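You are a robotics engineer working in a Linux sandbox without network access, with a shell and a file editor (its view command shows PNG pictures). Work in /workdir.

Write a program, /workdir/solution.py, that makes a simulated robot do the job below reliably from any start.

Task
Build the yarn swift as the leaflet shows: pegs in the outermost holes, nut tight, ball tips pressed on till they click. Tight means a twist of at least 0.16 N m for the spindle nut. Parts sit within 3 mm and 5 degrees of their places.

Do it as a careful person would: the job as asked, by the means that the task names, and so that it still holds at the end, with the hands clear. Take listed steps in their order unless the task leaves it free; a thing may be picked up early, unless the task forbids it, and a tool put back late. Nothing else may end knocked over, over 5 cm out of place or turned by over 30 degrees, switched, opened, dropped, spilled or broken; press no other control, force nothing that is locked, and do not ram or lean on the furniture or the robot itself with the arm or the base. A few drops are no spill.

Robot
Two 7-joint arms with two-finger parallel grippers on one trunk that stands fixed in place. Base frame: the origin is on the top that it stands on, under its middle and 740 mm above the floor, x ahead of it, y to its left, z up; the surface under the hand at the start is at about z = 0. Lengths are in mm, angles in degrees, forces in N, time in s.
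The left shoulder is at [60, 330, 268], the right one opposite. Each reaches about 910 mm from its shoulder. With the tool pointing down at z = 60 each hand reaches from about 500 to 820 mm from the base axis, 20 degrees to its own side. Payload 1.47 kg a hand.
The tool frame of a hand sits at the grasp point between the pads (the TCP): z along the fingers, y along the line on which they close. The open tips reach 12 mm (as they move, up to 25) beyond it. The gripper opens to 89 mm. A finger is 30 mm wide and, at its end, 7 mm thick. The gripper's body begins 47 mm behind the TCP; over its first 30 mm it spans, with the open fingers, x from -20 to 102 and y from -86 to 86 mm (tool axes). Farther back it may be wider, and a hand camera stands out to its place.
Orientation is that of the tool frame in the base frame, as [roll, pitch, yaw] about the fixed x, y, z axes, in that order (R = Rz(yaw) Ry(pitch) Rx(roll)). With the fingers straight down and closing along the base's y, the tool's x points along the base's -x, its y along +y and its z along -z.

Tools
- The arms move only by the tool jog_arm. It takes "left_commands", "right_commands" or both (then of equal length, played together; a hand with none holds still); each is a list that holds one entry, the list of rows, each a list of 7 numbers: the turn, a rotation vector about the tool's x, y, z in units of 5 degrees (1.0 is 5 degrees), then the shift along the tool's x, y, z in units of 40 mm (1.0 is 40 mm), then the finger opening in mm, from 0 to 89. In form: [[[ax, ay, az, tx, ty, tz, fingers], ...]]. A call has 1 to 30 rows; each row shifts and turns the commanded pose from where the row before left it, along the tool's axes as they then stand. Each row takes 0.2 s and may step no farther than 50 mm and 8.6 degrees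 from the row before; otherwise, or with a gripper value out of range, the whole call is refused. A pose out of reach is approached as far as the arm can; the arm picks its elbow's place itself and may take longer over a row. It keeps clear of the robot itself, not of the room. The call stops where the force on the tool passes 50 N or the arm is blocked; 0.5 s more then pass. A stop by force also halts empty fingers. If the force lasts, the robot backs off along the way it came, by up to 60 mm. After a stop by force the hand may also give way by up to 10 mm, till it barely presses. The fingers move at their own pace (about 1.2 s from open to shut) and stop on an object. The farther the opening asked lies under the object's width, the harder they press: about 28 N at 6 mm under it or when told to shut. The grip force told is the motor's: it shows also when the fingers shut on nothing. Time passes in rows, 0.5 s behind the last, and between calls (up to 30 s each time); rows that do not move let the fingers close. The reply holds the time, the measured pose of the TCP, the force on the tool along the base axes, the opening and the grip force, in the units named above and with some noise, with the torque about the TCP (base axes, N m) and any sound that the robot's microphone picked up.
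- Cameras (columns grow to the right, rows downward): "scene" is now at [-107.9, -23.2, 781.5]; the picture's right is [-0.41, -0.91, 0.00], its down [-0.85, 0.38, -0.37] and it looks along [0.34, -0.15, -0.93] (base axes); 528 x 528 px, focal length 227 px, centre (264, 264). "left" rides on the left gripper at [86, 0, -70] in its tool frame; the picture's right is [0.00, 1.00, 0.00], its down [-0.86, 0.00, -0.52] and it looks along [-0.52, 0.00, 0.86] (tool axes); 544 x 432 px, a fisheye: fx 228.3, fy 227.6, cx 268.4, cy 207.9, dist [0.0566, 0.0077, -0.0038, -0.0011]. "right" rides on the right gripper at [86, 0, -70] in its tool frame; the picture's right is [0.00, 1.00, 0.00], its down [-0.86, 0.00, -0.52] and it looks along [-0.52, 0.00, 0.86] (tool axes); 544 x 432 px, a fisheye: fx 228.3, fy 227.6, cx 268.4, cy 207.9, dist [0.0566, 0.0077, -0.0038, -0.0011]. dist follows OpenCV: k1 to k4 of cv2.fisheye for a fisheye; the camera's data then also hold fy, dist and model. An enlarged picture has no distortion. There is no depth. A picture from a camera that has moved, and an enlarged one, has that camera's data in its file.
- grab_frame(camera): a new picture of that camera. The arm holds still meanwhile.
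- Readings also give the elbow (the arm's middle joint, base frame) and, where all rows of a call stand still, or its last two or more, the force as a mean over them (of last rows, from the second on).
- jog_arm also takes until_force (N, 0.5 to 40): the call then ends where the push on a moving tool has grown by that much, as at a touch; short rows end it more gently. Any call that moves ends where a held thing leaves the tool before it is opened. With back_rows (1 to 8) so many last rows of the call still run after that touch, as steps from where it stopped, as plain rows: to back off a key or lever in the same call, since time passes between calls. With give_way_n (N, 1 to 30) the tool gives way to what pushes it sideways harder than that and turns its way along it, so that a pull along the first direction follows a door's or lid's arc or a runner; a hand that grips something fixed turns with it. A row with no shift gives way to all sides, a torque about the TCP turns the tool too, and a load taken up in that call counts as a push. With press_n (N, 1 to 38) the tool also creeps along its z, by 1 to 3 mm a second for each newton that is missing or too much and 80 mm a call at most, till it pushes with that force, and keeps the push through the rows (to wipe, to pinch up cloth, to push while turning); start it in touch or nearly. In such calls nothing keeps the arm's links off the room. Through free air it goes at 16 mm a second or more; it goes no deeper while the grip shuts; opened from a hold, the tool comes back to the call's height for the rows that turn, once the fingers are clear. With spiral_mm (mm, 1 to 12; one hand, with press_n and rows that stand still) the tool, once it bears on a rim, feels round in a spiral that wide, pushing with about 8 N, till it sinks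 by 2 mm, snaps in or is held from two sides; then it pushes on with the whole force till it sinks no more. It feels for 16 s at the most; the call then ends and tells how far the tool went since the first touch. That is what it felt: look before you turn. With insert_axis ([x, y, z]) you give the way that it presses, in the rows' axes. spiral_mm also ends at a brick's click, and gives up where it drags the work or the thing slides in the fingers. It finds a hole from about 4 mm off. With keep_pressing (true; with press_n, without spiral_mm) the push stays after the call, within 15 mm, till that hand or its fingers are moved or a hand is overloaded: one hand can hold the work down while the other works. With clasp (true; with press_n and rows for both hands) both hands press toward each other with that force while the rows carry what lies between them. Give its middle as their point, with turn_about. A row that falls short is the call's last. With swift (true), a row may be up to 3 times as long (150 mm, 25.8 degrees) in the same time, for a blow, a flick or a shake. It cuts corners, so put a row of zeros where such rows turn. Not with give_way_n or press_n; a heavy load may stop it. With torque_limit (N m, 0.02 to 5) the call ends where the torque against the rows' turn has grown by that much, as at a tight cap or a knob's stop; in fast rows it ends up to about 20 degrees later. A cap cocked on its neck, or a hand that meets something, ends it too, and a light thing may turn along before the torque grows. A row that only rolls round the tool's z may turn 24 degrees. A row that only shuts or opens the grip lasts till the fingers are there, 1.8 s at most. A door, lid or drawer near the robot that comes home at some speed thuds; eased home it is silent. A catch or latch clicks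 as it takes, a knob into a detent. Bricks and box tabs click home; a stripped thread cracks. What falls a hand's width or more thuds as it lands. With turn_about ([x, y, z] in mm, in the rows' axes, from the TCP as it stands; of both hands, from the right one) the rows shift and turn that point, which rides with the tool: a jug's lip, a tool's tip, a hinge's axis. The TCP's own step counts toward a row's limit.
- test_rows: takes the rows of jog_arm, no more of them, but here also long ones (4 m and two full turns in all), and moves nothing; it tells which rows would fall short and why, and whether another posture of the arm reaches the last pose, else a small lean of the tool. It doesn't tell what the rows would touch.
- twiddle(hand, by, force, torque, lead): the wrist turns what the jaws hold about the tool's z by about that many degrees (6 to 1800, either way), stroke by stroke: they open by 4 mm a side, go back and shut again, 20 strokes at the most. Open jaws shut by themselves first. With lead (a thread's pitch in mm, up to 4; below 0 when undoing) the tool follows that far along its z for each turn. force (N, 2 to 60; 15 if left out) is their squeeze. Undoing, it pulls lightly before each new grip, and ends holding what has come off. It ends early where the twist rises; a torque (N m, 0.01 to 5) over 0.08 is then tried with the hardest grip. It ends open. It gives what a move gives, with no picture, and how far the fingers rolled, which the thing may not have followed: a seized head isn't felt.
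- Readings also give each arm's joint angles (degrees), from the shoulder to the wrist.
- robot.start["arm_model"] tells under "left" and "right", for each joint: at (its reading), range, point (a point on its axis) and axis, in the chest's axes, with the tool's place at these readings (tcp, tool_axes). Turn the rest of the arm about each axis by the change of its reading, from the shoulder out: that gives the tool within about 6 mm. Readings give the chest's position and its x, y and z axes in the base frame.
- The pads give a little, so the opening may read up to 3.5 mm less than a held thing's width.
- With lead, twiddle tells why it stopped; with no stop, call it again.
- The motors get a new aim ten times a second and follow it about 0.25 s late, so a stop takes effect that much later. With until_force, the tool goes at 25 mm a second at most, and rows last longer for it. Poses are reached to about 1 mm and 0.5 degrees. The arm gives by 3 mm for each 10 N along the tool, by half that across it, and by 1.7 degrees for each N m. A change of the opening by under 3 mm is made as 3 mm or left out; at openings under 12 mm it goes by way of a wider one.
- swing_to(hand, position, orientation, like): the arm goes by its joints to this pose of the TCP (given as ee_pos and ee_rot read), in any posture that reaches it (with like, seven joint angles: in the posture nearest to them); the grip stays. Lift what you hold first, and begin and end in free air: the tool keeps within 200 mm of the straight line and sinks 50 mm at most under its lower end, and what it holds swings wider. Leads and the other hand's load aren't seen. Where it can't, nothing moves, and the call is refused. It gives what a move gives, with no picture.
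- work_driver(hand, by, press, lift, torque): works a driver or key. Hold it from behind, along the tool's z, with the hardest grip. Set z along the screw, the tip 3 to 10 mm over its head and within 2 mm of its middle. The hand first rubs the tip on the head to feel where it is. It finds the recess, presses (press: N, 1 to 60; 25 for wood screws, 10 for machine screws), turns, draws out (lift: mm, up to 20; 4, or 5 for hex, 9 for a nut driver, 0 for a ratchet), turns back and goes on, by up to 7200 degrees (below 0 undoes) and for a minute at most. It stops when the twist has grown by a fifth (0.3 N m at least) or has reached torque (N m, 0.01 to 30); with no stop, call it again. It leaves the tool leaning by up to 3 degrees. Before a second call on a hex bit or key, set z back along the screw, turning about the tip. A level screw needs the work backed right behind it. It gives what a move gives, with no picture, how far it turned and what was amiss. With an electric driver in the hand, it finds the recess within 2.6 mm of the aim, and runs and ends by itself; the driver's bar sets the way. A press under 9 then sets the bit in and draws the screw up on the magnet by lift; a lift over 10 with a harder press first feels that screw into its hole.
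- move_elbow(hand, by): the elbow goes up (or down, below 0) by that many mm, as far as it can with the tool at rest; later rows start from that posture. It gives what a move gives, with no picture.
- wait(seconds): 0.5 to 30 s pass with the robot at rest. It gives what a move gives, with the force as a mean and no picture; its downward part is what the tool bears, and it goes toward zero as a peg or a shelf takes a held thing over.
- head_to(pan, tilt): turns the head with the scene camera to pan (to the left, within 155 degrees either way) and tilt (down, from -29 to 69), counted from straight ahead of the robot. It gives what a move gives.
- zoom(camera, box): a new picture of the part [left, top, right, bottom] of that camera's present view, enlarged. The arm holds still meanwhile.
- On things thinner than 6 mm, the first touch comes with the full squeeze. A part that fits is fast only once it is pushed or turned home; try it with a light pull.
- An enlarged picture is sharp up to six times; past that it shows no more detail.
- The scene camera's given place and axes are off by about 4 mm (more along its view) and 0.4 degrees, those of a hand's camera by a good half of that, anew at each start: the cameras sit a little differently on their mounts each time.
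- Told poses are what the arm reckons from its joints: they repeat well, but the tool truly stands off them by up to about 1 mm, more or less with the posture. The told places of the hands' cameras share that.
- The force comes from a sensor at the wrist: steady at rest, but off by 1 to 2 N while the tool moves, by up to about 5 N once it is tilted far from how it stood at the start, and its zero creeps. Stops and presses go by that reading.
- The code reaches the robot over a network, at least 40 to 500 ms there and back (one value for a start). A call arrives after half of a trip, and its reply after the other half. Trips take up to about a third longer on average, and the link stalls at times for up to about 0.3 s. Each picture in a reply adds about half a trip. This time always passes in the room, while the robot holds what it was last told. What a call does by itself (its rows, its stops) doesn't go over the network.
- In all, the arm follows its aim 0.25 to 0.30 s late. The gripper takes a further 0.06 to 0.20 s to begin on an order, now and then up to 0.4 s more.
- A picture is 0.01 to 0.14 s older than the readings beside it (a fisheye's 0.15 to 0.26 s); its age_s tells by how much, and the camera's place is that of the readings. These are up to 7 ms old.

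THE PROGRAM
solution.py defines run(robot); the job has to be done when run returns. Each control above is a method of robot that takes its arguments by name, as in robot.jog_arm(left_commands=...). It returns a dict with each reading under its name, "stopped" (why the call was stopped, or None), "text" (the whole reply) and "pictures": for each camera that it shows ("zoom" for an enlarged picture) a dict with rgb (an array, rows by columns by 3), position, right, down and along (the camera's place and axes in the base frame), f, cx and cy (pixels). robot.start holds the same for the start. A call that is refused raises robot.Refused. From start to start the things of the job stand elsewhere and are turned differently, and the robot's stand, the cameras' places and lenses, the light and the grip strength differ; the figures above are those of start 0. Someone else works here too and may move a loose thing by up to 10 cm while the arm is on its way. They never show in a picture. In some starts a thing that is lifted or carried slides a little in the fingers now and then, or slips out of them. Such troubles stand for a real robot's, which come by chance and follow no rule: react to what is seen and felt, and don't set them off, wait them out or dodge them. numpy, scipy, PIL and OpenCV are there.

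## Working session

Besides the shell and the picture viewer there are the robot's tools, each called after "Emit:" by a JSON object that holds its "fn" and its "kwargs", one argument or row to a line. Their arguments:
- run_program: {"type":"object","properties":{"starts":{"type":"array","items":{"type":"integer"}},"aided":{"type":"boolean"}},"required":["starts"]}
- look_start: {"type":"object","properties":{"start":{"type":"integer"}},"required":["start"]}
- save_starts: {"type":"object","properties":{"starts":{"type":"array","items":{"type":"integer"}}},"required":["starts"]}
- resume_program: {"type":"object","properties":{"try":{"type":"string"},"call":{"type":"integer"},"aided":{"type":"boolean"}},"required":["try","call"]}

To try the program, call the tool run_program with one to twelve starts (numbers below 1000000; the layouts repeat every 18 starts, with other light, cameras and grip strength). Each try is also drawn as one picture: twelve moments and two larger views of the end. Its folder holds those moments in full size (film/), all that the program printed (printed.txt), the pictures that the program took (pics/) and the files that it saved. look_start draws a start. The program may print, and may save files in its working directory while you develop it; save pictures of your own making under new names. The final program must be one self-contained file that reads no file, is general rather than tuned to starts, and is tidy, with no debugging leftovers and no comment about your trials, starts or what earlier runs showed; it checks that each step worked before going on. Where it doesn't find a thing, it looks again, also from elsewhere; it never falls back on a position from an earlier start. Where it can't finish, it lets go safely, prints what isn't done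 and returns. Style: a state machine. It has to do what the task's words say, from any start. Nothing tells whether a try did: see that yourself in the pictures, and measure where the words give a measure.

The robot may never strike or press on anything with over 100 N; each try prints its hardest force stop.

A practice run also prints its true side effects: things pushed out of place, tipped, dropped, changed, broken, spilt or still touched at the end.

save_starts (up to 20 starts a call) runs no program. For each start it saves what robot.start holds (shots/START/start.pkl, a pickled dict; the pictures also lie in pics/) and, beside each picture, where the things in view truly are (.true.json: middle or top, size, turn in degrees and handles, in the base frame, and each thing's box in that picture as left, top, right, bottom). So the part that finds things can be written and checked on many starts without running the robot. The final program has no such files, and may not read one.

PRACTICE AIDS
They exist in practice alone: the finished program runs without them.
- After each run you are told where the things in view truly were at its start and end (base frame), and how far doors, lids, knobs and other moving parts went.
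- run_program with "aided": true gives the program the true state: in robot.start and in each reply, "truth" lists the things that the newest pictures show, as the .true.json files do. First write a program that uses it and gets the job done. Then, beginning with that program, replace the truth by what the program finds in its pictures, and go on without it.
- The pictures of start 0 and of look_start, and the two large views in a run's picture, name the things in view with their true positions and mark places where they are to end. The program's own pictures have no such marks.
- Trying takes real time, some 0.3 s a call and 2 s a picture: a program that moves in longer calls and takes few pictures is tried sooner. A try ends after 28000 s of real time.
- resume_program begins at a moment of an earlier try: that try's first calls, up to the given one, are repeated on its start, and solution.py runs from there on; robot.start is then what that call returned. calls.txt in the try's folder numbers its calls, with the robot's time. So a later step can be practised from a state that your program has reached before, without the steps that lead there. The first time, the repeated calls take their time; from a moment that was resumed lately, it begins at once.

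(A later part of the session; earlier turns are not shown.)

```bash
cd /workdir && ls && wc -l src/* && cat dev/build.py && cat src/60_job.py
```

```text
dev
pics
runs
shots
solution.py
src
start0
tmp
   116 src/00_head.py
   192 src/10_parts.py
   352 src/20_vision.py
   294 src/30_arms.py
   239 src/40_room.py
   311 src/50_plan.py
   754 src/60_job.py
  2258 total
import sys,glob,re,base64,zlib
# build.py final | dev [rundir call [experiment.py]]
src=''.join(open(f).read() for f in sorted(glob.glob('/workdir/src/*.py')))
if sys.argv[1]!='final':
    states=re.findall(r'    def (\w+)\(self\):',src[src.index('# -- states'):])
    states=[s for s in states if s not in('seat_pose','let_go')]
    res=None
    if len(sys.argv)>2:
        c=int(sys.argv[3]); res=(c,base64.b64encode(zlib.compress(open(glob.glob(f'/workdir/runs/{sys.argv[2]}*/state_{c:04d}.pkl')[0],'rb').read())).decode())
    src+=f'\n_STATES={states}\n_RESUME={res!r}\n'+open('/workdir/dev/trailer.py').read()
    if len(sys.argv)>4: src+=open(sys.argv[4]).read()
compile(src,'solution.py','exec'); open('/workdir/solution.py','w').write(src)


# ---------------------------------------------------------------- the job

TABLE_LENGTH = 1400.
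SURVEY_BOX, SURVEY_LEVEL = [130, 0, 410, 245], 430.
# Sets of places to look down from: x, and the distances from the table's right edge.
VIEWS = ((310, (260, 710, 1160)), (250, (200, 530, 870, 1200)), (380, (330, 620, 910, 1200)))
ARM_END = [Block(-60, 20, 33.6, -18, 0), Bore(0, 0, 5.05)]
PEG_END = [Drum(80, 7, PEG_SHOULDER, 7, 'top'), *STUD]
PEG_FOOT, UNDER_BALL = [COLLAR, Drum(6, 6.85, 30, 6.85, 'none')], [Drum(-36, 6.85, -10, 6.85, 'none')]
NUT_PITCH, NUT_TWIST = 1.25, .23
# Where to try a part that catches on an edge: along the fingers and across them.
SIDESTEPS = ((0, 0), (1.3, 0), (-1.3, 0), (0, 1.3), (0, -1.3), (2.4, 0), (-2.4, 0))
# How far a part is moved to and fro each time that it catches on the spindle.
WRIGGLES = (1.3, 2, 1.3, 2, 2.6, 2.6)
# The forces that press a part home, each with the lean that rolls it if it stays stuck.
PRESSES = ((18, 5), (22, 9), (27, 11), (34, 11))
# For each step: how many troubles, choices of a move, turns of the cross and rightings of a peg are borne.
TROUBLES, CHOICES, SQUARINGS, RIGHTINGS = 12, 18, 4, 3


def sidestep(pose, count):
    along, across = SIDESTEPS[count % len(SIDESTEPS)]
    return shifted(pose, along * np.cross(UP, pose[:3, 1]) + across * pose[:3, 1])


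class Job:
    """The state machine. Each state is a method that returns the next one."""

    def __init__(self, robot):
        readings = {key: value for key, value in robot.start.items() if key != 'pictures'}
        self.hands = [Hand(robot, name, readings) for name in ('left', 'right')]
        self.room = Room(self.hands, table_sides([Picture(robot.start['pictures']['scene'])]))
        self.built, self.parked = [], set()
        self.worker = self.site = self.part = self.move = self.target = None
        self.hand, self.free_level, self.way_up = self.hands[0], 0., UP
        self.aside = self.offered = self.home = False
        self.surveys = self.troubles = self.choices = self.catches = self.squarings = self.rightings = 0

    @property
    def step(self):
        return STEPS[len(self.built)]

    @property
    def stand(self):
        return self.built[:LOWER_ARM]

    @property
    def cross(self):
        """The arms with all that they carry."""
        return self.built[LOWER_ARM:]

    @property
    def complete(self):
        return len(self.built) == len(STEPS)

    @property
    def place(self):
        """Where the present step's part belongs."""
        return self.site if self.step.on is None else self.built[self.step.on].pose @ self.step.place

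    @property
    def next_plan(self):
        """The state that plans anew; the base's site is open till the base stands on it."""
        return self.plan_site if not self.built else self.measure_swift if self.troubles else self.choose

    # -- moving

    def park(self, hand):
        if hand.name in self.parked:
            return
        foot = hand.chain.shoulder * [1, 1, 0]
        for azimuth in np.sign(foot[1]) * np.array([60, 30, 0]):
            pose = downward(foot + flat(azimuth) * 250 + UP * 560, azimuth)
            if self.room.clearance(hand, hand.chain.inverse(pose)[0], self.room.walls(), gripper_balls(89))[0] > 25:
                break
        self.room.travel(hand, pose)
        self.parked.add(hand.name)

    def park_others(self, hand):
        for other in self.hands:
            if other is not hand:
                self.park(other)

    def send(self, hand, pose):
        """Brings a hand to a pose in free air, with the other one out of the way."""
        self.park_others(hand)
        self.parked.discard(hand.name)
        self.hand, self.free_level, self.way_up = hand, 0., UP
        self.room.travel(hand, pose)
        self.free_level = pose[2, 3]

    def aim_at(self, target):
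        self.move = self.move._replace(put=target @ inv(self.target) @ self.move.put)
        self.target = target

    def seat_pose(self):
        """The tool's pose with the held part in its place."""
        return self.move.put @ inv(self.move.hold) @ inv(self.hand.load_pose)

    def close_on_part(self):
        self.hand.set_fingers(0)
        if abs(self.hand.width + 1.5 - self.move.width) > 3.5:
            raise Trouble(f'the fingers did not close on the {self.part.name}')

    def let_go(self):
        """Opens the fingers and rises to where the camera sees the part."""
        hand, part = self.hand, self.part
        if hand.load:
            level = upright(place_of(self.target), yaw_of(hand.pose @ hand.load_pose))
            part.pose = self.target if tilt_of(self.target) > 45 else level
        hand.set_fingers(self.move.width + 12)
        hand.load = None
        level = self.free_level if self.aside else max(self.target[2, 3] + part.kind.top, SPINDLE_TOP) + 50
        hand.move(raised(hand.aim, level - hand.pose[2, 3]), 15)

    def come_down(self):
        """Feels the way down to just over the pose at which the part is taken."""
        self.hand.move(self.move.hover)
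        self.hand.move(raised(self.move.pick, LIFT), 5, until_force=8)

    def rise(self):
        """Takes the hand back up to the free air, the way it came down."""
        hand = self.hand
        for way, most in ((UP, LIFT), (self.way_up / self.way_up[2], None)):
            hand.glide(shifted(hand.aim, way * np.clip(self.free_level - hand.pose[2, 3], 0, most)), 6)

    def touch_down(self, goal, step=1., force=3.):
        """Lowers the hand to a little under a goal. Tells whether it touched on the way."""
        hand = self.hand
        stopped = hand.glide(raised(hand.aim, goal[2, 3] - 4 - hand.pose[2, 3]), step, until_force=force)
        self.feel_load()
        return bool(stopped)

    def feel_load(self):
        if self.hand.load and not self.hand.holding:
            raise Trouble(f'the {self.part.name} has left the fingers')

    def slide_down(self, goal, slack, wriggles):
        """Lowers the held part along the spindle, wriggling it where it catches. Tells whether it came near goal."""
        hand = self.hand
        for reach in (0, *wriggles):
            if reach:
                low = raised(hand.aim, -2.5)
                hand.jog([*shifted(low, reach * flat(np.repeat(np.arange(8) * 135., 2))), low])
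            if hand.pose[2, 3] < goal[2, 3] + 12 or not self.touch_down(raised(goal, 9), 2.5, 6):
                self.touch_down(goal, 1.2, 4)
            if hand.pose[2, 3] < goal[2, 3] + slack:
                return True
        return False

    def enter(self, height):
        """Leads the held part over the spindle's end, which it meets at a height over its seat."""
        rim, self.offered = raised(self.seat_pose(), height), True
        for count in range(len(SIDESTEPS)):
            self.hand.home_in(raised(sidestep(rim, count), 4))
            if self.slide_down(raised(rim, -6), 2, WRIGGLES[:2]):
                return
            self.hand.move(raised(self.hand.aim, 10))
        raise Trouble(f'the {self.part.name} did not go over the spindle')

    def start_push(self, seat, rim, free):
        """Leads the hand from over the rim to the height at which the fit gets tight, and takes up the cross's play."""
        self.hand.home_in(raised(seat, rim + 3))
        self.hand.move(raised(self.hand.aim, free - rim - 3), 1)
        return Push(self.hand, place_of(self.built[LOWER_ARM].pose), seat, free)

    def start_press(self, free):
        """Starts a push with the shut fingertips on top of the present part."""
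        hand, part = self.hand, self.part
        self.let_go()
        hand.set_fingers(0)
        turns, leans = lattice((0, 30, -30), (6, 0, -6)).T
        tips = downward(place_of(part.pose) + UP * part.kind.top, yaw_of(hand.pose) + turns, leans)
        seats = tips @ frame(-UP * SHUT_TIP)
        stops = stops_for(self.room, part.name, seats, part.pose)
        scores = ease(self.room, hand, stops, self.room.obstacles(hand, without=self.built + [part]), 0)[0]
        return self.start_push(seats[np.argmax(scores - abs(turns) / 9 - abs(leans))], 10, free)

    def bears_pull(self):
        """Lifts the held part a little beyond the cross's play. If it hangs on to the swift, it is lowered again."""
        hand, rest, low = self.hand, self.hand.thrust, self.hand.aim
        hand.move(raised(low, 24), 2)
        stuck = hand.thrust < rest - 1.6
        if stuck:
            hand.move(low, 2)
        return stuck

    # -- measuring

    def look_down(self, x, y):
        """A wide picture of the table from high over a place."""
        self.send(min(self.hands, key=lambda h: abs(h.chain.shoulder[1] - y)), downward((x, y, SURVEY_LEVEL), 0))
        if self.worker is None:
            self.hand.check_camera()
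        return self.hand.zoom(SURVEY_BOX)

    def measure(self, part):
        """Measures a part that lies under the hand. One that went missing may have fallen over."""
        kind, strayed = part.kind, bool(part.misses) and part.name in RESTS
        middle = carry(part.pose, UP * (50 if part.name == 'base' else kind.top / 2))
        radius = 70 if kind.length else max(kind.width, kind.top * .8) / 2 + 20
        picture = self.hand.look(middle, radius * (1.4 if strayed else 1))
        if strayed:
            found = fit_rest(picture, part)
            if found.support > SEEN:
                part.pose = found.pose
            elif part.fallen:
                raise Trouble(f'the {part.name} is not where it was seen')
        if not part.fallen:
            self.measure_upright(part, picture)

    def measure_upright(self, part, picture):
        """Measures a part that rests as it should. A bar may turn out to be its twin."""
        kind, name = part.kind, part.name
        spread = (8, 8, 3, 0, 0, 3) if kind.length else (8, 8, 0, 0, 0, 0)
        search = (30 if kind.length and part.misses else 15, 15, 0)

        def fitted(as_name):
            return fit([picture], KINDS[as_name].solids, part.pose, spread, search)

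        if kind.length:
            notched, plain = TWINS[kind.patch]
            sign = SPINDLE if notched == 'base' else [Notch(kind.width / 2 + 1.8, kind.width, kind.top)]
            name = notched if shows(picture, sign, fitted(notched).pose) > FAINT else plain
        found = fitted(name)
        centre = SPINDLE if name == 'base' else KINDS[name].solids[-1:]
        if found.support < SEEN or kind.length and shows(picture, centre, found.pose) < SEEN:
            raise Trouble(f'the {part.name} is not where it was seen')
        if name != part.name:
            twin, = self.room.named(name)
            if twin.fitted:
                raise Trouble(f'the {part.name} is not recognised')
            twin.name, part.name = part.name, name
        shift = place_of(found.pose - part.pose) * [1, 1, 0]
        if name == 'peg':
            rack, = self.room.named('rack')
            rack.pose = shifted(rack.pose, shift)
            self.room.fill_rack()
        else:
            part.pose = frame(place_of(part.pose) + shift, found.pose[:3, :3])

    def measure_load(self, carried):
        """Measures where the fingers have taken their part or, once it was carried, how far it has slid in them."""
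        hand = self.hand
        part, pose = hand.load, hand.pose @ hand.load_pose
        kind, long = part.kind, part.kind.length > 0 or part.name == 'peg'
        reach = 45 if kind.length else max(kind.width, kind.top * .7) / 2 + 22
        pictures = [hand.look(carry(pose, UP * kind.top * .6), reach)]
        if kind.length:
            pictures.append(hand.look(carry(pose, (kind.length / 4 + 40, 0, kind.top)), 60))
        if carried:
            pads = frame(carry(inv(hand.load_pose), UP * 15))
            found = fit(pictures, kind.solids, pose, (0, .4, 3, 0, 2 * long, 0), (0, 0, 9), pads)
        else:
            found = fit(pictures, kind.solids, pose, (3, .4, 0, 0, 0, 0), (5, 0, 0))
        if kind.length:
            found = fit(pictures[:1], kind.solids[-1:], found.pose, (2, 1, 0, 0, 0, 0), (2, 0, 0))
        if found.support < (SEEN if carried else FAINT):
            raise Trouble(f'the {part.name} is not in the fingers as it was taken')
        hand.load_pose = inv(hand.pose) @ found.pose

    def beside_peg(self):
        """Whether the peg is anywhere but right under the held ball."""
        pose = upright(place_of(self.hand.pose @ self.hand.load_pose), yaw_of(self.hand.pose))
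        found = fit([self.hand.look(place_of(pose), 36)], UNDER_BALL, pose, (0, 5, 0, 2, 0, 0), (0, 10, 0))
        return found.support < CLEAR or norm(place_of(found.pose - pose)) > 1.8

    def locate(self, what, solids, pose, height):
        """Measures how far something that lies under the hand is from the pose it should have."""
        pictures = [self.hand.look(place_of(pose) + UP * height, 26)]
        spread = (5, 5, 0, 0, 0, 2 * (solids is ARM_END))
        found = best_fit(fit(pictures, solids, pose, spread, (reach, reach, 0)) for reach in (4, 9, 15))
        if solids is ARM_END and found.support > SEEN:
            mouth = fit(pictures, solids[1:], found.pose, (5, 5, 0, 0, 0, 0), (3, 3, 0))
            found = mouth if mouth.support > CLEAR else found
        if found.support < CLEAR:
            raise Trouble(f'the {what} is not where it was')
        return place_of(found.pose - pose)

    def measure_spindle(self):
        self.shift_swift(self.locate('spindle', SPINDLE, self.built[0].pose, SPINDLE_TOP - 4))

    def seek_spindle(self):
        """Seeks the spindle all round its place, as the swift may have been pushed aside."""
        pose, near = self.built[0].pose, range(-100, 101, 20)
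        pictures = [self.hand.look(place_of(pose) + UP * SPINDLE_TOP, 130)]
        found = best_fit(fit(pictures, SPINDLE, guess, (5, 5, 0, 0, 0, 0), (11, 11, 0))
                         for guess in shifted(pose, lattice(near, near, [0])))
        if found.support > CLEAR:
            self.shift_swift(place_of(found.pose - pose))
< truncated lines 322-461 >
...an
        self.move = self.move._replace(pick=part.pose @ inv(before) @ self.move.pick)
        return self.drag if self.move.drags else self.pick

    def drag(self):
        """Slides a part into the open, with the shut fingertips on its top."""
        hand, move = self.hand, self.move
        hand.set_fingers(0)
        self.come_down()
        if not self.touch_down(raised(move.pick, -3)):
            raise Trouble(f'the fingertips did not meet the {self.part.name}')
        hand.move(raised(hand.aim, -2), 1)
        hand.move(shifted(hand.aim, place_of(move.put - move.pick)), 4, until_force=15)
        self.rise()
        hand.set_fingers(move.width + FINGER_PLAY)
        self.part.pose = self.target
        return self.next_plan

    def pick(self):
        hand, part, pick = self.hand, self.part, self.move.pick
        self.come_down()
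        hand.home_in(raised(pick, 4), .6)
        hand.move(raised(hand.aim, pick[2, 3] - hand.pose[2, 3]), 2)
        if hand.thrust > 12:
            raise Trouble(f'the fingers bear on something beside the {part.name}')
        self.close_on_part()
        miss = place_of(inv(hand.pose) @ pick) * [1, 0, 1]
        hand.take(part, frame(miss) @ inv(self.move.hold))
        if not (self.aside or part.fallen or part.name == 'base'):
            self.measure_load(carried=False)
        hand.move(raised(hand.aim, LIFT), 3)
        hand.move(self.move.hover, 6)
        return self.bring

    def bring(self):
        """Carries the part over its place. A peg can hide its hole, so each new try holds it at another height."""
        part = self.part
        if not self.aside:
            self.aim_at(self.place)
        higher = 15 * (self.troubles % 3) if part.name == 'peg' else 0
        self.send(self.hand, raised(self.move.put, rise_over(part.name, self.target) + higher))
        self.feel_load()
        if self.aside or part.name == 'base':
            return self.set_down
        self.measure_load(carried=True)
        if not part.kind.length:
            self.measure_seat()
        return self.push_in if part.name in PUSH_FITS else self.thread_on

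    def set_down(self):
        seat = self.seat_pose()
        self.hand.move(raised(seat, 24))
        self.touch_down(raised(seat, 10), 4, 5)
        self.touch_down(seat)
        self.let_go()
        return self.next_plan if self.aside else self.calibrate

    def thread_on(self):
        notch = self.part.kind.top / 2 if self.part.name in ('foot', 'upper arm') else 0
        self.enter(SPINDLE_TOP - notch - self.target[2, 3])
        return self.start_nut if self.part.name == 'nut' else self.slide_home

    def slide_home(self):
        self.home = self.slide_down(self.seat_pose(), 2.5 if self.part.kind.length else 5, WRIGGLES)
        if not self.home:
            raise Trouble(f'the {self.part.name} did not go down to its place')
        return self.check

    def start_nut(self):
        self.touch_down(raised(self.hand.aim, -6), .6, 3)
        self.hand.load, self.part.pose = None, self.target
        return self.screw_down

    def screw_down(self):
        hand = self.hand
        for _ in range(6):
            stopped = hand.call('twiddle', hand=hand.name, by=1800, force=15, torque=.07, lead=NUT_PITCH)['stopped']
            hand.aim, hand.opening = hand.pose, hand.width
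            if stopped and hand.pose[2, 3] < self.move.put[2, 3] + 3:
                return self.tighten
        raise Trouble('the nut does not run down')

    def tighten(self):
        """Turns the nut by small steps till the wrist feels the twist. Bearing down keeps the base from turning."""
        hand = self.hand
        hand.move(downward(place_of(self.move.put), yaw_of(hand.pose)), 2)
        self.close_on_part()
        hand.move(raised(hand.aim, -2.7), 1)
        rest = hand.reading('ft_torque')[2]
        for _ in range(20):
            hand.jog([hand.aim @ upright((0, 0, 0), turn) for turn in (1.5, 3)])
            if hand.reading('ft_torque')[2] - rest > NUT_TWIST:
                hand.move(raised(hand.aim, 2.7), 1.5)
                self.home = True
                return self.check
        raise Trouble('the nut does not get tight')

    def push_in(self):
        """Pushes a peg into its hole or a ball onto its stud, till it stays there without the fingers."""
        hand, seat = self.hand, self.seat_pose()
        meets, tight, stays, enough, forces, firm = PUSH_FITS[self.part.name]
        self.offered, hand.clicked = True, False
        push = self.start_push(sidestep(seat, self.catches), meets, tight)
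        for force in forces:
            push.press(force, enough)
            if push.height > stays:
                push.rock(1.2)
        push.press(forces[-1] if push.height > stays else firm, enough)
        push.ease_off()
        with suppress(Trouble):
            self.measure_load(carried=True)
        amiss = hand.pose[2, 3] - self.seat_pose()[2, 3] > stays or self.part.name == 'ball' and self.beside_peg()
        if amiss and not hand.clicked and not self.bears_pull():
            self.catches += 1
            raise Trouble(f'the {self.part.name} has caught on an edge')
        return self.press_home

    def press_home(self):
        """Presses a peg or a ball the rest of its way with the shut fingertips."""
        hand, part = self.hand, self.part
        push = self.start_press(1 if hand.clicked else 6)
        for force, lean in PRESSES:
            push.press(force, -6)
            seated = part.name == 'peg' and push.force >= force and push.height < 2.5
            if hand.clicked or seated or push.force < force:
                break
            push.roll(lean)
        push.ease_off()
        hand.move(raised(hand.aim, 30), 10)
        self.home = hand.clicked or seated
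        if not self.home:
            raise Trouble(f'the {part.name} does not go home')
        return self.check

    def calibrate(self):
        """Measures the base from several sides, which also corrects the place of the hand's camera."""
        hand, base = self.hand, self.part
        hand.set_fingers(70)
        azimuth = heading_of(place_of(base.pose) - hand.chain.shoulder)
        tip, pictures = place_of(base.pose) + UP * SPINDLE_TOP, []
        for turn, back, height in ((-110, 0, 55), (0, 0, 55), (110, 0, 55), (70, 70, 45)):
            self.send(hand, downward(tip + UP * height - flat(azimuth + turn) * back, azimuth + turn))
            pictures.append(hand.look(tip - UP * 50, 50))
        hand.mount, pose = fit_mount(pictures, base.kind.solids, base.pose)
        base.pose = upright(place_of(pose) * [1, 1, 0], yaw_of(pose))
        return self.tick_off

    def check(self):
        """Looks whether the part sits in its place, if need be from a second side."""
        hand, part = self.hand, self.part
        kind, loose = part.kind, not self.home
        self.let_go()
        if len(self.built) < NUT:
            with suppress(Trouble):
                self.measure_seat()
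            part.pose = frame(place_of(self.target), part.pose[:3, :3])
        solids, height = (PEG_END, PEG_TOP - 5) if part.name == 'peg' else (kind.solids, kind.top)
        for turn in (0, -math.copysign(35, hand.joints[6])):
            if turn:
                hand.move(hand.aim @ upright((0, 0, 0), turn))
            picture = hand.look(place_of(part.pose) + UP * height, 60 if kind.length else 40)
            found = fit([picture], solids, raised(part.pose, 5 * loose),
                        (3, 3, 5 * loose, 0, 0, 3 * bool(kind.length)), (10, 10, 0))
            if found.support > (SEEN if part.name in PUSH_FITS else FAINT):
                break
        else:
            self.offered = False
            raise Trouble(f'the {part.name} is not in its place')
        if loose and part.name in PUSH_FITS:
            part.pose = shifted(part.pose, place_of(found.pose - part.pose) * [1, 1, 0])
            return self.press_home
        if loose:
            return self.retake
        if part.name == 'nut':
            self.shift_swift(place_of(found.pose - part.pose))
        part.pose = found.pose if len(self.built) >= NUT else frame(place_of(part.pose), found.pose[:3, :3])
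        return self.right_peg if part.name in PUSH_FITS else self.tick_off

    def right_peg(self):
        """Looks whether a peg's top, or its ball, stands over the collar. If not, the fingertips lead it there."""
        hand, part = self.hand, self.part
        self.rightings += 1
        if self.rightings > RIGHTINGS:
            print('a peg may still lean')
            return self.tick_off
        shift = self.locate('collar', PEG_FOOT, frame((*place_of(part.pose)[:2], ARM_LEVEL + 18)), 5)
        if norm(shift) < 2.5:
            return self.tick_off
        push = self.start_press(1)
        push.press(PRESSES[0][0], -6)
        push.lead_aside(shift)
        push.ease_off()
        hand.move(raised(hand.aim, 30), 10)
        part.pose = shifted(part.pose, shift)
        return self.check

    def retake(self):
        """Measures how high a part sits that is loose on the spindle, and takes it again unless it is home."""
        hand, part, kind = self.hand, self.part, self.part.kind
        found = fit([hand.look(place_of(part.pose) + UP * (kind.top + 8), 50)], kind.solids, raised(part.pose, 10),
                    (.5, .5, 8, 0, 0, 3 * bool(kind.length)), (1, 1, 16))
        if found.support < FAINT:
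            raise Trouble(f'the {part.name} is not seen on the spindle')
        over = max(found.pose[2, 3] - part.pose[2, 3], 0)
        self.home = over < 4 and part.name != 'nut'
        if self.home:
            return self.check
        self.send(hand, raised(self.move.put, rise_over(part.name, self.target)))
        hand.move(raised(self.move.put, over), 4, until_force=8)
        if part.name == 'nut':
            return self.screw_down
        self.close_on_part()
        hand.take(part, inv(self.move.hold))
        return self.slide_home

    def tick_off(self):
        self.part.fitted, self.offered = True, False
        self.troubles = self.choices = self.catches = self.squarings = self.rightings = 0
        self.built.append(self.part)
        return self.measure_swift if self.part.name == 'nut' or self.complete else self.choose

    def measure_swift(self):
        """Measures where the swift stands, and how its feet and its cross are turned."""
        hand, top_bar = self.worker, [part for part in self.built if part.kind.length][-1]
        if not hand.load:
            hand.set_fingers(70)
        hub = place_of(top_bar.pose)
        azimuth = heading_of(hub - hand.chain.shoulder)
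        heading = azimuth + wrap(yaw_of(top_bar.pose) - azimuth, 180)
        self.send(hand, downward((*hub[:2], 240 if hand.load else 200), heading))
        self.measure_hub()
        picture = hand.look(hub + flat(heading) * 70, 200)
        self.turn_parts(self.cross or self.stand, turn_of(picture, top_bar))
        for part, step in zip(self.built[NUT + 1:], STEPS[NUT + 1:]):
            part.pose = self.built[step.on].pose @ step.place
        if self.complete:
            self.turn_parts(self.stand, turn_of(picture, self.stand[0]))
            self.site = self.stand[0].pose
        return self.bring if hand.load else self.square_cross if len(self.built) > NUT else self.choose

    def square_cross(self):
        """Leads the cross, with the fingers astride an arm, to where the plan has it and at last over the feet."""
        hand, upper = self.worker, self.built[UPPER_ARM]
        askew, opening = wrap(yaw_of(self.site) - yaw_of(upper.pose), 90), upper.kind.width + FINGER_PLAY
        turn = next(filter(self.can_turn, askew * np.linspace(1, .2, 9)), 0.)
        starts = upper.pose @ upright((0, 0, 0), QUARTERS) @ downward((100, 0, 4 + tip_reach(opening)), 180)
        stops = [starts, self.spin(turn) @ starts, raised(starts, HOVER)]
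        scores = ease(self.room, hand, stops, self.room.obstacles(hand, without=self.built[:NUT]), opening)[0]
        if abs(turn) < 2.5 or self.squarings >= SQUARINGS or scores.max() == -np.inf:
            if abs(askew) > 5:
                print(f'the cross stays askew by {abs(askew):.0f} degrees')
            return self.choose
        self.squarings += 1
        start, end, hover = (poses[scores.argmax()] for poses in stops)
        self.send(hand, hover)
        hand.set_fingers(opening)
        hand.move(start, 6, until_force=5)
        hand.set_fingers(upper.kind.width + 2)
        hand.move(end, 2)
        hand.set_fingers(opening)
        self.rise()
        self.turn_parts(self.cross, turn)
        return self.measure_swift

    def recover(self):
        """Gets the hand into free air. It tries again with what it still holds, or looks for the part."""
        hand, part = self.hand, self.part
        if not hand.holding and hand.opening < 20:
            hand.load = None
            hand.set_fingers(max(hand.width, self.move.width) + FINGER_PLAY if part else 60)
        self.rise()
        if hand.holding:
            rolled, self.offered = part.name == 'ball' and self.offered, False
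            if (rolled or self.troubles % (6 if part.name == 'peg' else 2) == 0) and not self.aside:
                self.move, self.aside = self.move._replace(put=self.move.pick), True
                self.target = self.move.put @ inv(self.move.hold)
            return self.measure_swift if part.name in PUSH_FITS and not self.aside else self.bring
        hand.load = None
        if self.offered:
            part.pose = self.move.put @ inv(self.move.hold)
            return self.check
        self.part = None
        if part and not part.fitted:
            if part in self.room.racked():
                self.room.named('rack')[0].lose()
            part.lose()
        if self.worker and self.room.missing():
            return self.search
        return self.measure_swift if self.built else self.survey

    def give_up(self):
        """Sets down what the hand holds, and tells what is left."""
        hand = self.hand
        print('Not done:', ', '.join(step.name for step in STEPS[len(self.built):]) or 'squaring the cross')
        with suppress(Trouble):
            self.rise()
            if hand.holding:
                self.send(hand, self.move.hover)
                self.touch_down(self.move.pick, 3, 5)
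        with suppress(Trouble):
            hand.load = None
            hand.set_fingers(hand.width + FINGER_PLAY)
            self.rise()
            self.park(hand)

    def finish(self):
        for hand in self.hands:
            self.park(hand)
        print('The yarn swift is built.')

    def run(self, state):
        while state:
            try:
                state = state()
            except Trouble as trouble:
                print(trouble)
                self.troubles += 1
                state = self.recover if self.troubles < TROUBLES else self.give_up


def run(robot):
    job = Job(robot)
    job.run(job.survey)
```

```bash
cd /workdir && sed -n 288,450p src/60_job.py
```

```text
        pictures = [self.hand.look(place_of(pose) + UP * SPINDLE_TOP, 130)]
        found = best_fit(fit(pictures, SPINDLE, guess, (5, 5, 0, 0, 0, 0), (11, 11, 0))
                         for guess in shifted(pose, lattice(near, near, [0])))
        if found.support > CLEAR:
            self.shift_swift(place_of(found.pose - pose))

    def measure_hub(self):
        """Measures where the swift stands: by its nut or, till that is on, by its spindle."""
        if len(self.built) > NUT:
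            nut = self.built[NUT]
            with suppress(Trouble):
                self.shift_swift(self.locate('nut', nut.kind.solids, nut.pose, nut.kind.top))
            return
        try:
            self.measure_spindle()
        except Trouble:
            self.seek_spindle()
            raise

    def measure_seat(self):
        """Measures the spindle, hole or stud that the present part goes onto."""
        if self.step.name not in PUSH_FITS:
            self.measure_spindle()
            return self.aim_at(self.place)
        place, hub = self.place, place_of(self.built[LOWER_ARM].pose)
        shift = (self.locate('hole', ARM_END, place, 0) if self.step.name == 'peg' else
                 self.locate('stud', PEG_END, self.built[self.step.on].pose, PEG_TOP - 5))
        self.turn_parts(self.cross, wrap(heading_of(place_of(place) + shift - hub) - heading_of(place_of(place) - hub)))
        return self.aim_at(shifted(place, shift))

    def shift_swift(self, by):
        for part in self.built:
            part.pose = shifted(part.pose, by)

    def spin(self, by):
        """A turn about the spindle."""
        hub = place_of(self.built[0].pose)
        return upright(hub, by) @ frame(-hub)

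    def can_turn(self, by):
        """Whether the cross would stand clear of the robot and the leaflet after a turn."""
        balls = np.vstack([placed(self.spin(by) @ part.pose, part_balls(part.name)) for part in self.cross])
        return gaps(MAST + self.room.columns() + self.room.shapes(self.room.named('leaflet')), balls) > 3

    def turn_parts(self, parts, by):
        for part in parts:
            part.pose = self.spin(by) @ part.pose

    # -- states

    def survey(self):
        """Looks down on the whole table."""
        right, (x, ys) = self.room.table_sides[0], VIEWS[self.surveys % len(VIEWS)]
        self.surveys += 1
        pictures = [self.look_down(x, right + y) for y in ys]
        right = min(right, table_sides(pictures)[0])
        self.room.table_sides = right, right + TABLE_LENGTH
        self.room.take_stock(pictures)
        for peg in self.room.named('peg'):
            if peg.pose is None:
                peg.misses.clear()
        self.room.fill_rack()
        if self.room.missing():
            raise Trouble(f'the {self.room.missing()[0].name} was not found')
        if self.worker is None:
            leaflet, = self.room.named('leaflet')
            near, far = sorted(self.room.named('base', 'foot'), key=lambda p: norm(place_of(p.pose - leaflet.pose)))
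            near.name, far.name = 'base', 'foot'
        return self.inspect

    def search(self):
        """Looks down on the place where the hand was when a part went missing."""
        right, left = self.room.table_sides
        self.room.take_stock([self.look_down(310, np.clip(self.hand.pose[1, 3], right + 200, left - 200))])
        return self.survey if self.room.missing() else self.inspect

    def inspect(self):
        """Measures from three sides each bar that has strayed against other parts, as it may rest on them."""
        for part in self.room.jumbled():
            hand, middle, pictures = self.worker, place_of(part.ground), []
            for turn in (-110, 0, 110):
                with suppress(Trouble):
                    self.send(hand, downward(middle + UP * 180, heading_of(middle - hand.chain.shoulder) + turn))
                    pictures.append(hand.look(middle + UP * 25, 110))
            if len(pictures) > 1:
                found = fit_propped(pictures, part)
                part.pose = found.pose if found.support > FAINT and found.pose[2, 3] > PROPPED else part.ground
        return self.next_plan

    def plan_site(self):
        """Picks the hand that builds, and a place for the base that leaves room for every step."""
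        base, = self.room.named('base')
        first = [*base.misses, base.pose][0]
        self.worker = min(self.hands, key=lambda h: norm(h.chain.shoulder - place_of(first)))
        self.park_others(self.worker)
        most = 0
        for site in islice(rank_sites(self.room, self.worker, first), 8):
            steps = rehearse(self.room, self.worker, site)
            if steps > most:
                self.site, most = site, steps
            if most == len(STEPS):
                break
        if not most:
            raise Trouble('there is no room to build the swift')
        return self.choose

    def choose(self):
        """Picks a part for the next step and the way to take it. If need be it is first righted or set down nearer."""
        if self.complete:
            return self.finish
        self.choices += 1
        if self.choices > CHOICES:
            return self.give_up
        room, step, target, self.part = self.room, self.step, self.place, None
        self.offered = self.home = False
        spare = [part for part in room.named(step.name) if not part.fitted]
        spare = [part for part in spare if not part.fallen] or spare
        self.park_others(self.worker)
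        for room.leeway, slant in ((0., False), (12., False), (12., True)):
            move = best_of(room, moves_toward(room, self.worker, spare, target))
            self.aside = not move or needs_righting(move.part)
            if not move:
                self.park(self.worker)
                move = best_relay(room, self.worker, spare, target, slant)
            if move:
                break
        if not move and self.troubles:
            move = best_drag(room, [part for part in spare if part not in room.racked()])
        if not move:
            self.part = spare[self.troubles % len(spare)]
            raise Trouble(f'the {step.name} cannot be brought to its place from where it seems to lie')
        self.part, self.move, self.target = move.part, move, move.put @ inv(move.hold) if self.aside else target
        return self.approach

    def approach(self):
        """Measures the part from above. If it is another or lies otherwise than thought, the plan is made anew."""
        hand, part = self.move.hand, self.part
        self.send(hand, self.move.hover)
        self.way_up = place_of(hand.aim - raised(self.move.pick, LIFT))
        hand.set_fingers(self.move.width + FINGER_PLAY)
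        name, before = part.name, part.pose
        self.measure(part)
        turned = abs(tilt_of(part.pose) - tilt_of(before)) > 1 or norm(turn_between(before, part.pose)) > 8
        if turned or part.name != name:
            return self.next_plan
        self.move = self.move._replace(pick=part.pose @ inv(before) @ self.move.pick)
        return self.drag if self.move.drags else self.pick

    def drag(self):
        """Slides a part into the open, with the shut fingertips on its top."""
        hand, move = self.hand, self.move
        hand.set_fingers(0)
        self.come_down()
        if not self.touch_down(raised(move.pick, -3)):
            raise Trouble(f'the fingertips did not meet the {self.part.name}')
        hand.move(raised(hand.aim, -2), 1)
        hand.move(shifted(hand.aim, place_of(move.put - move.pick)), 4, until_force=15)
        self.rise()
        hand.set_fingers(move.width + FINGER_PLAY)
        self.part.pose = self.target
        return self.next_plan

    def pick(self):
```

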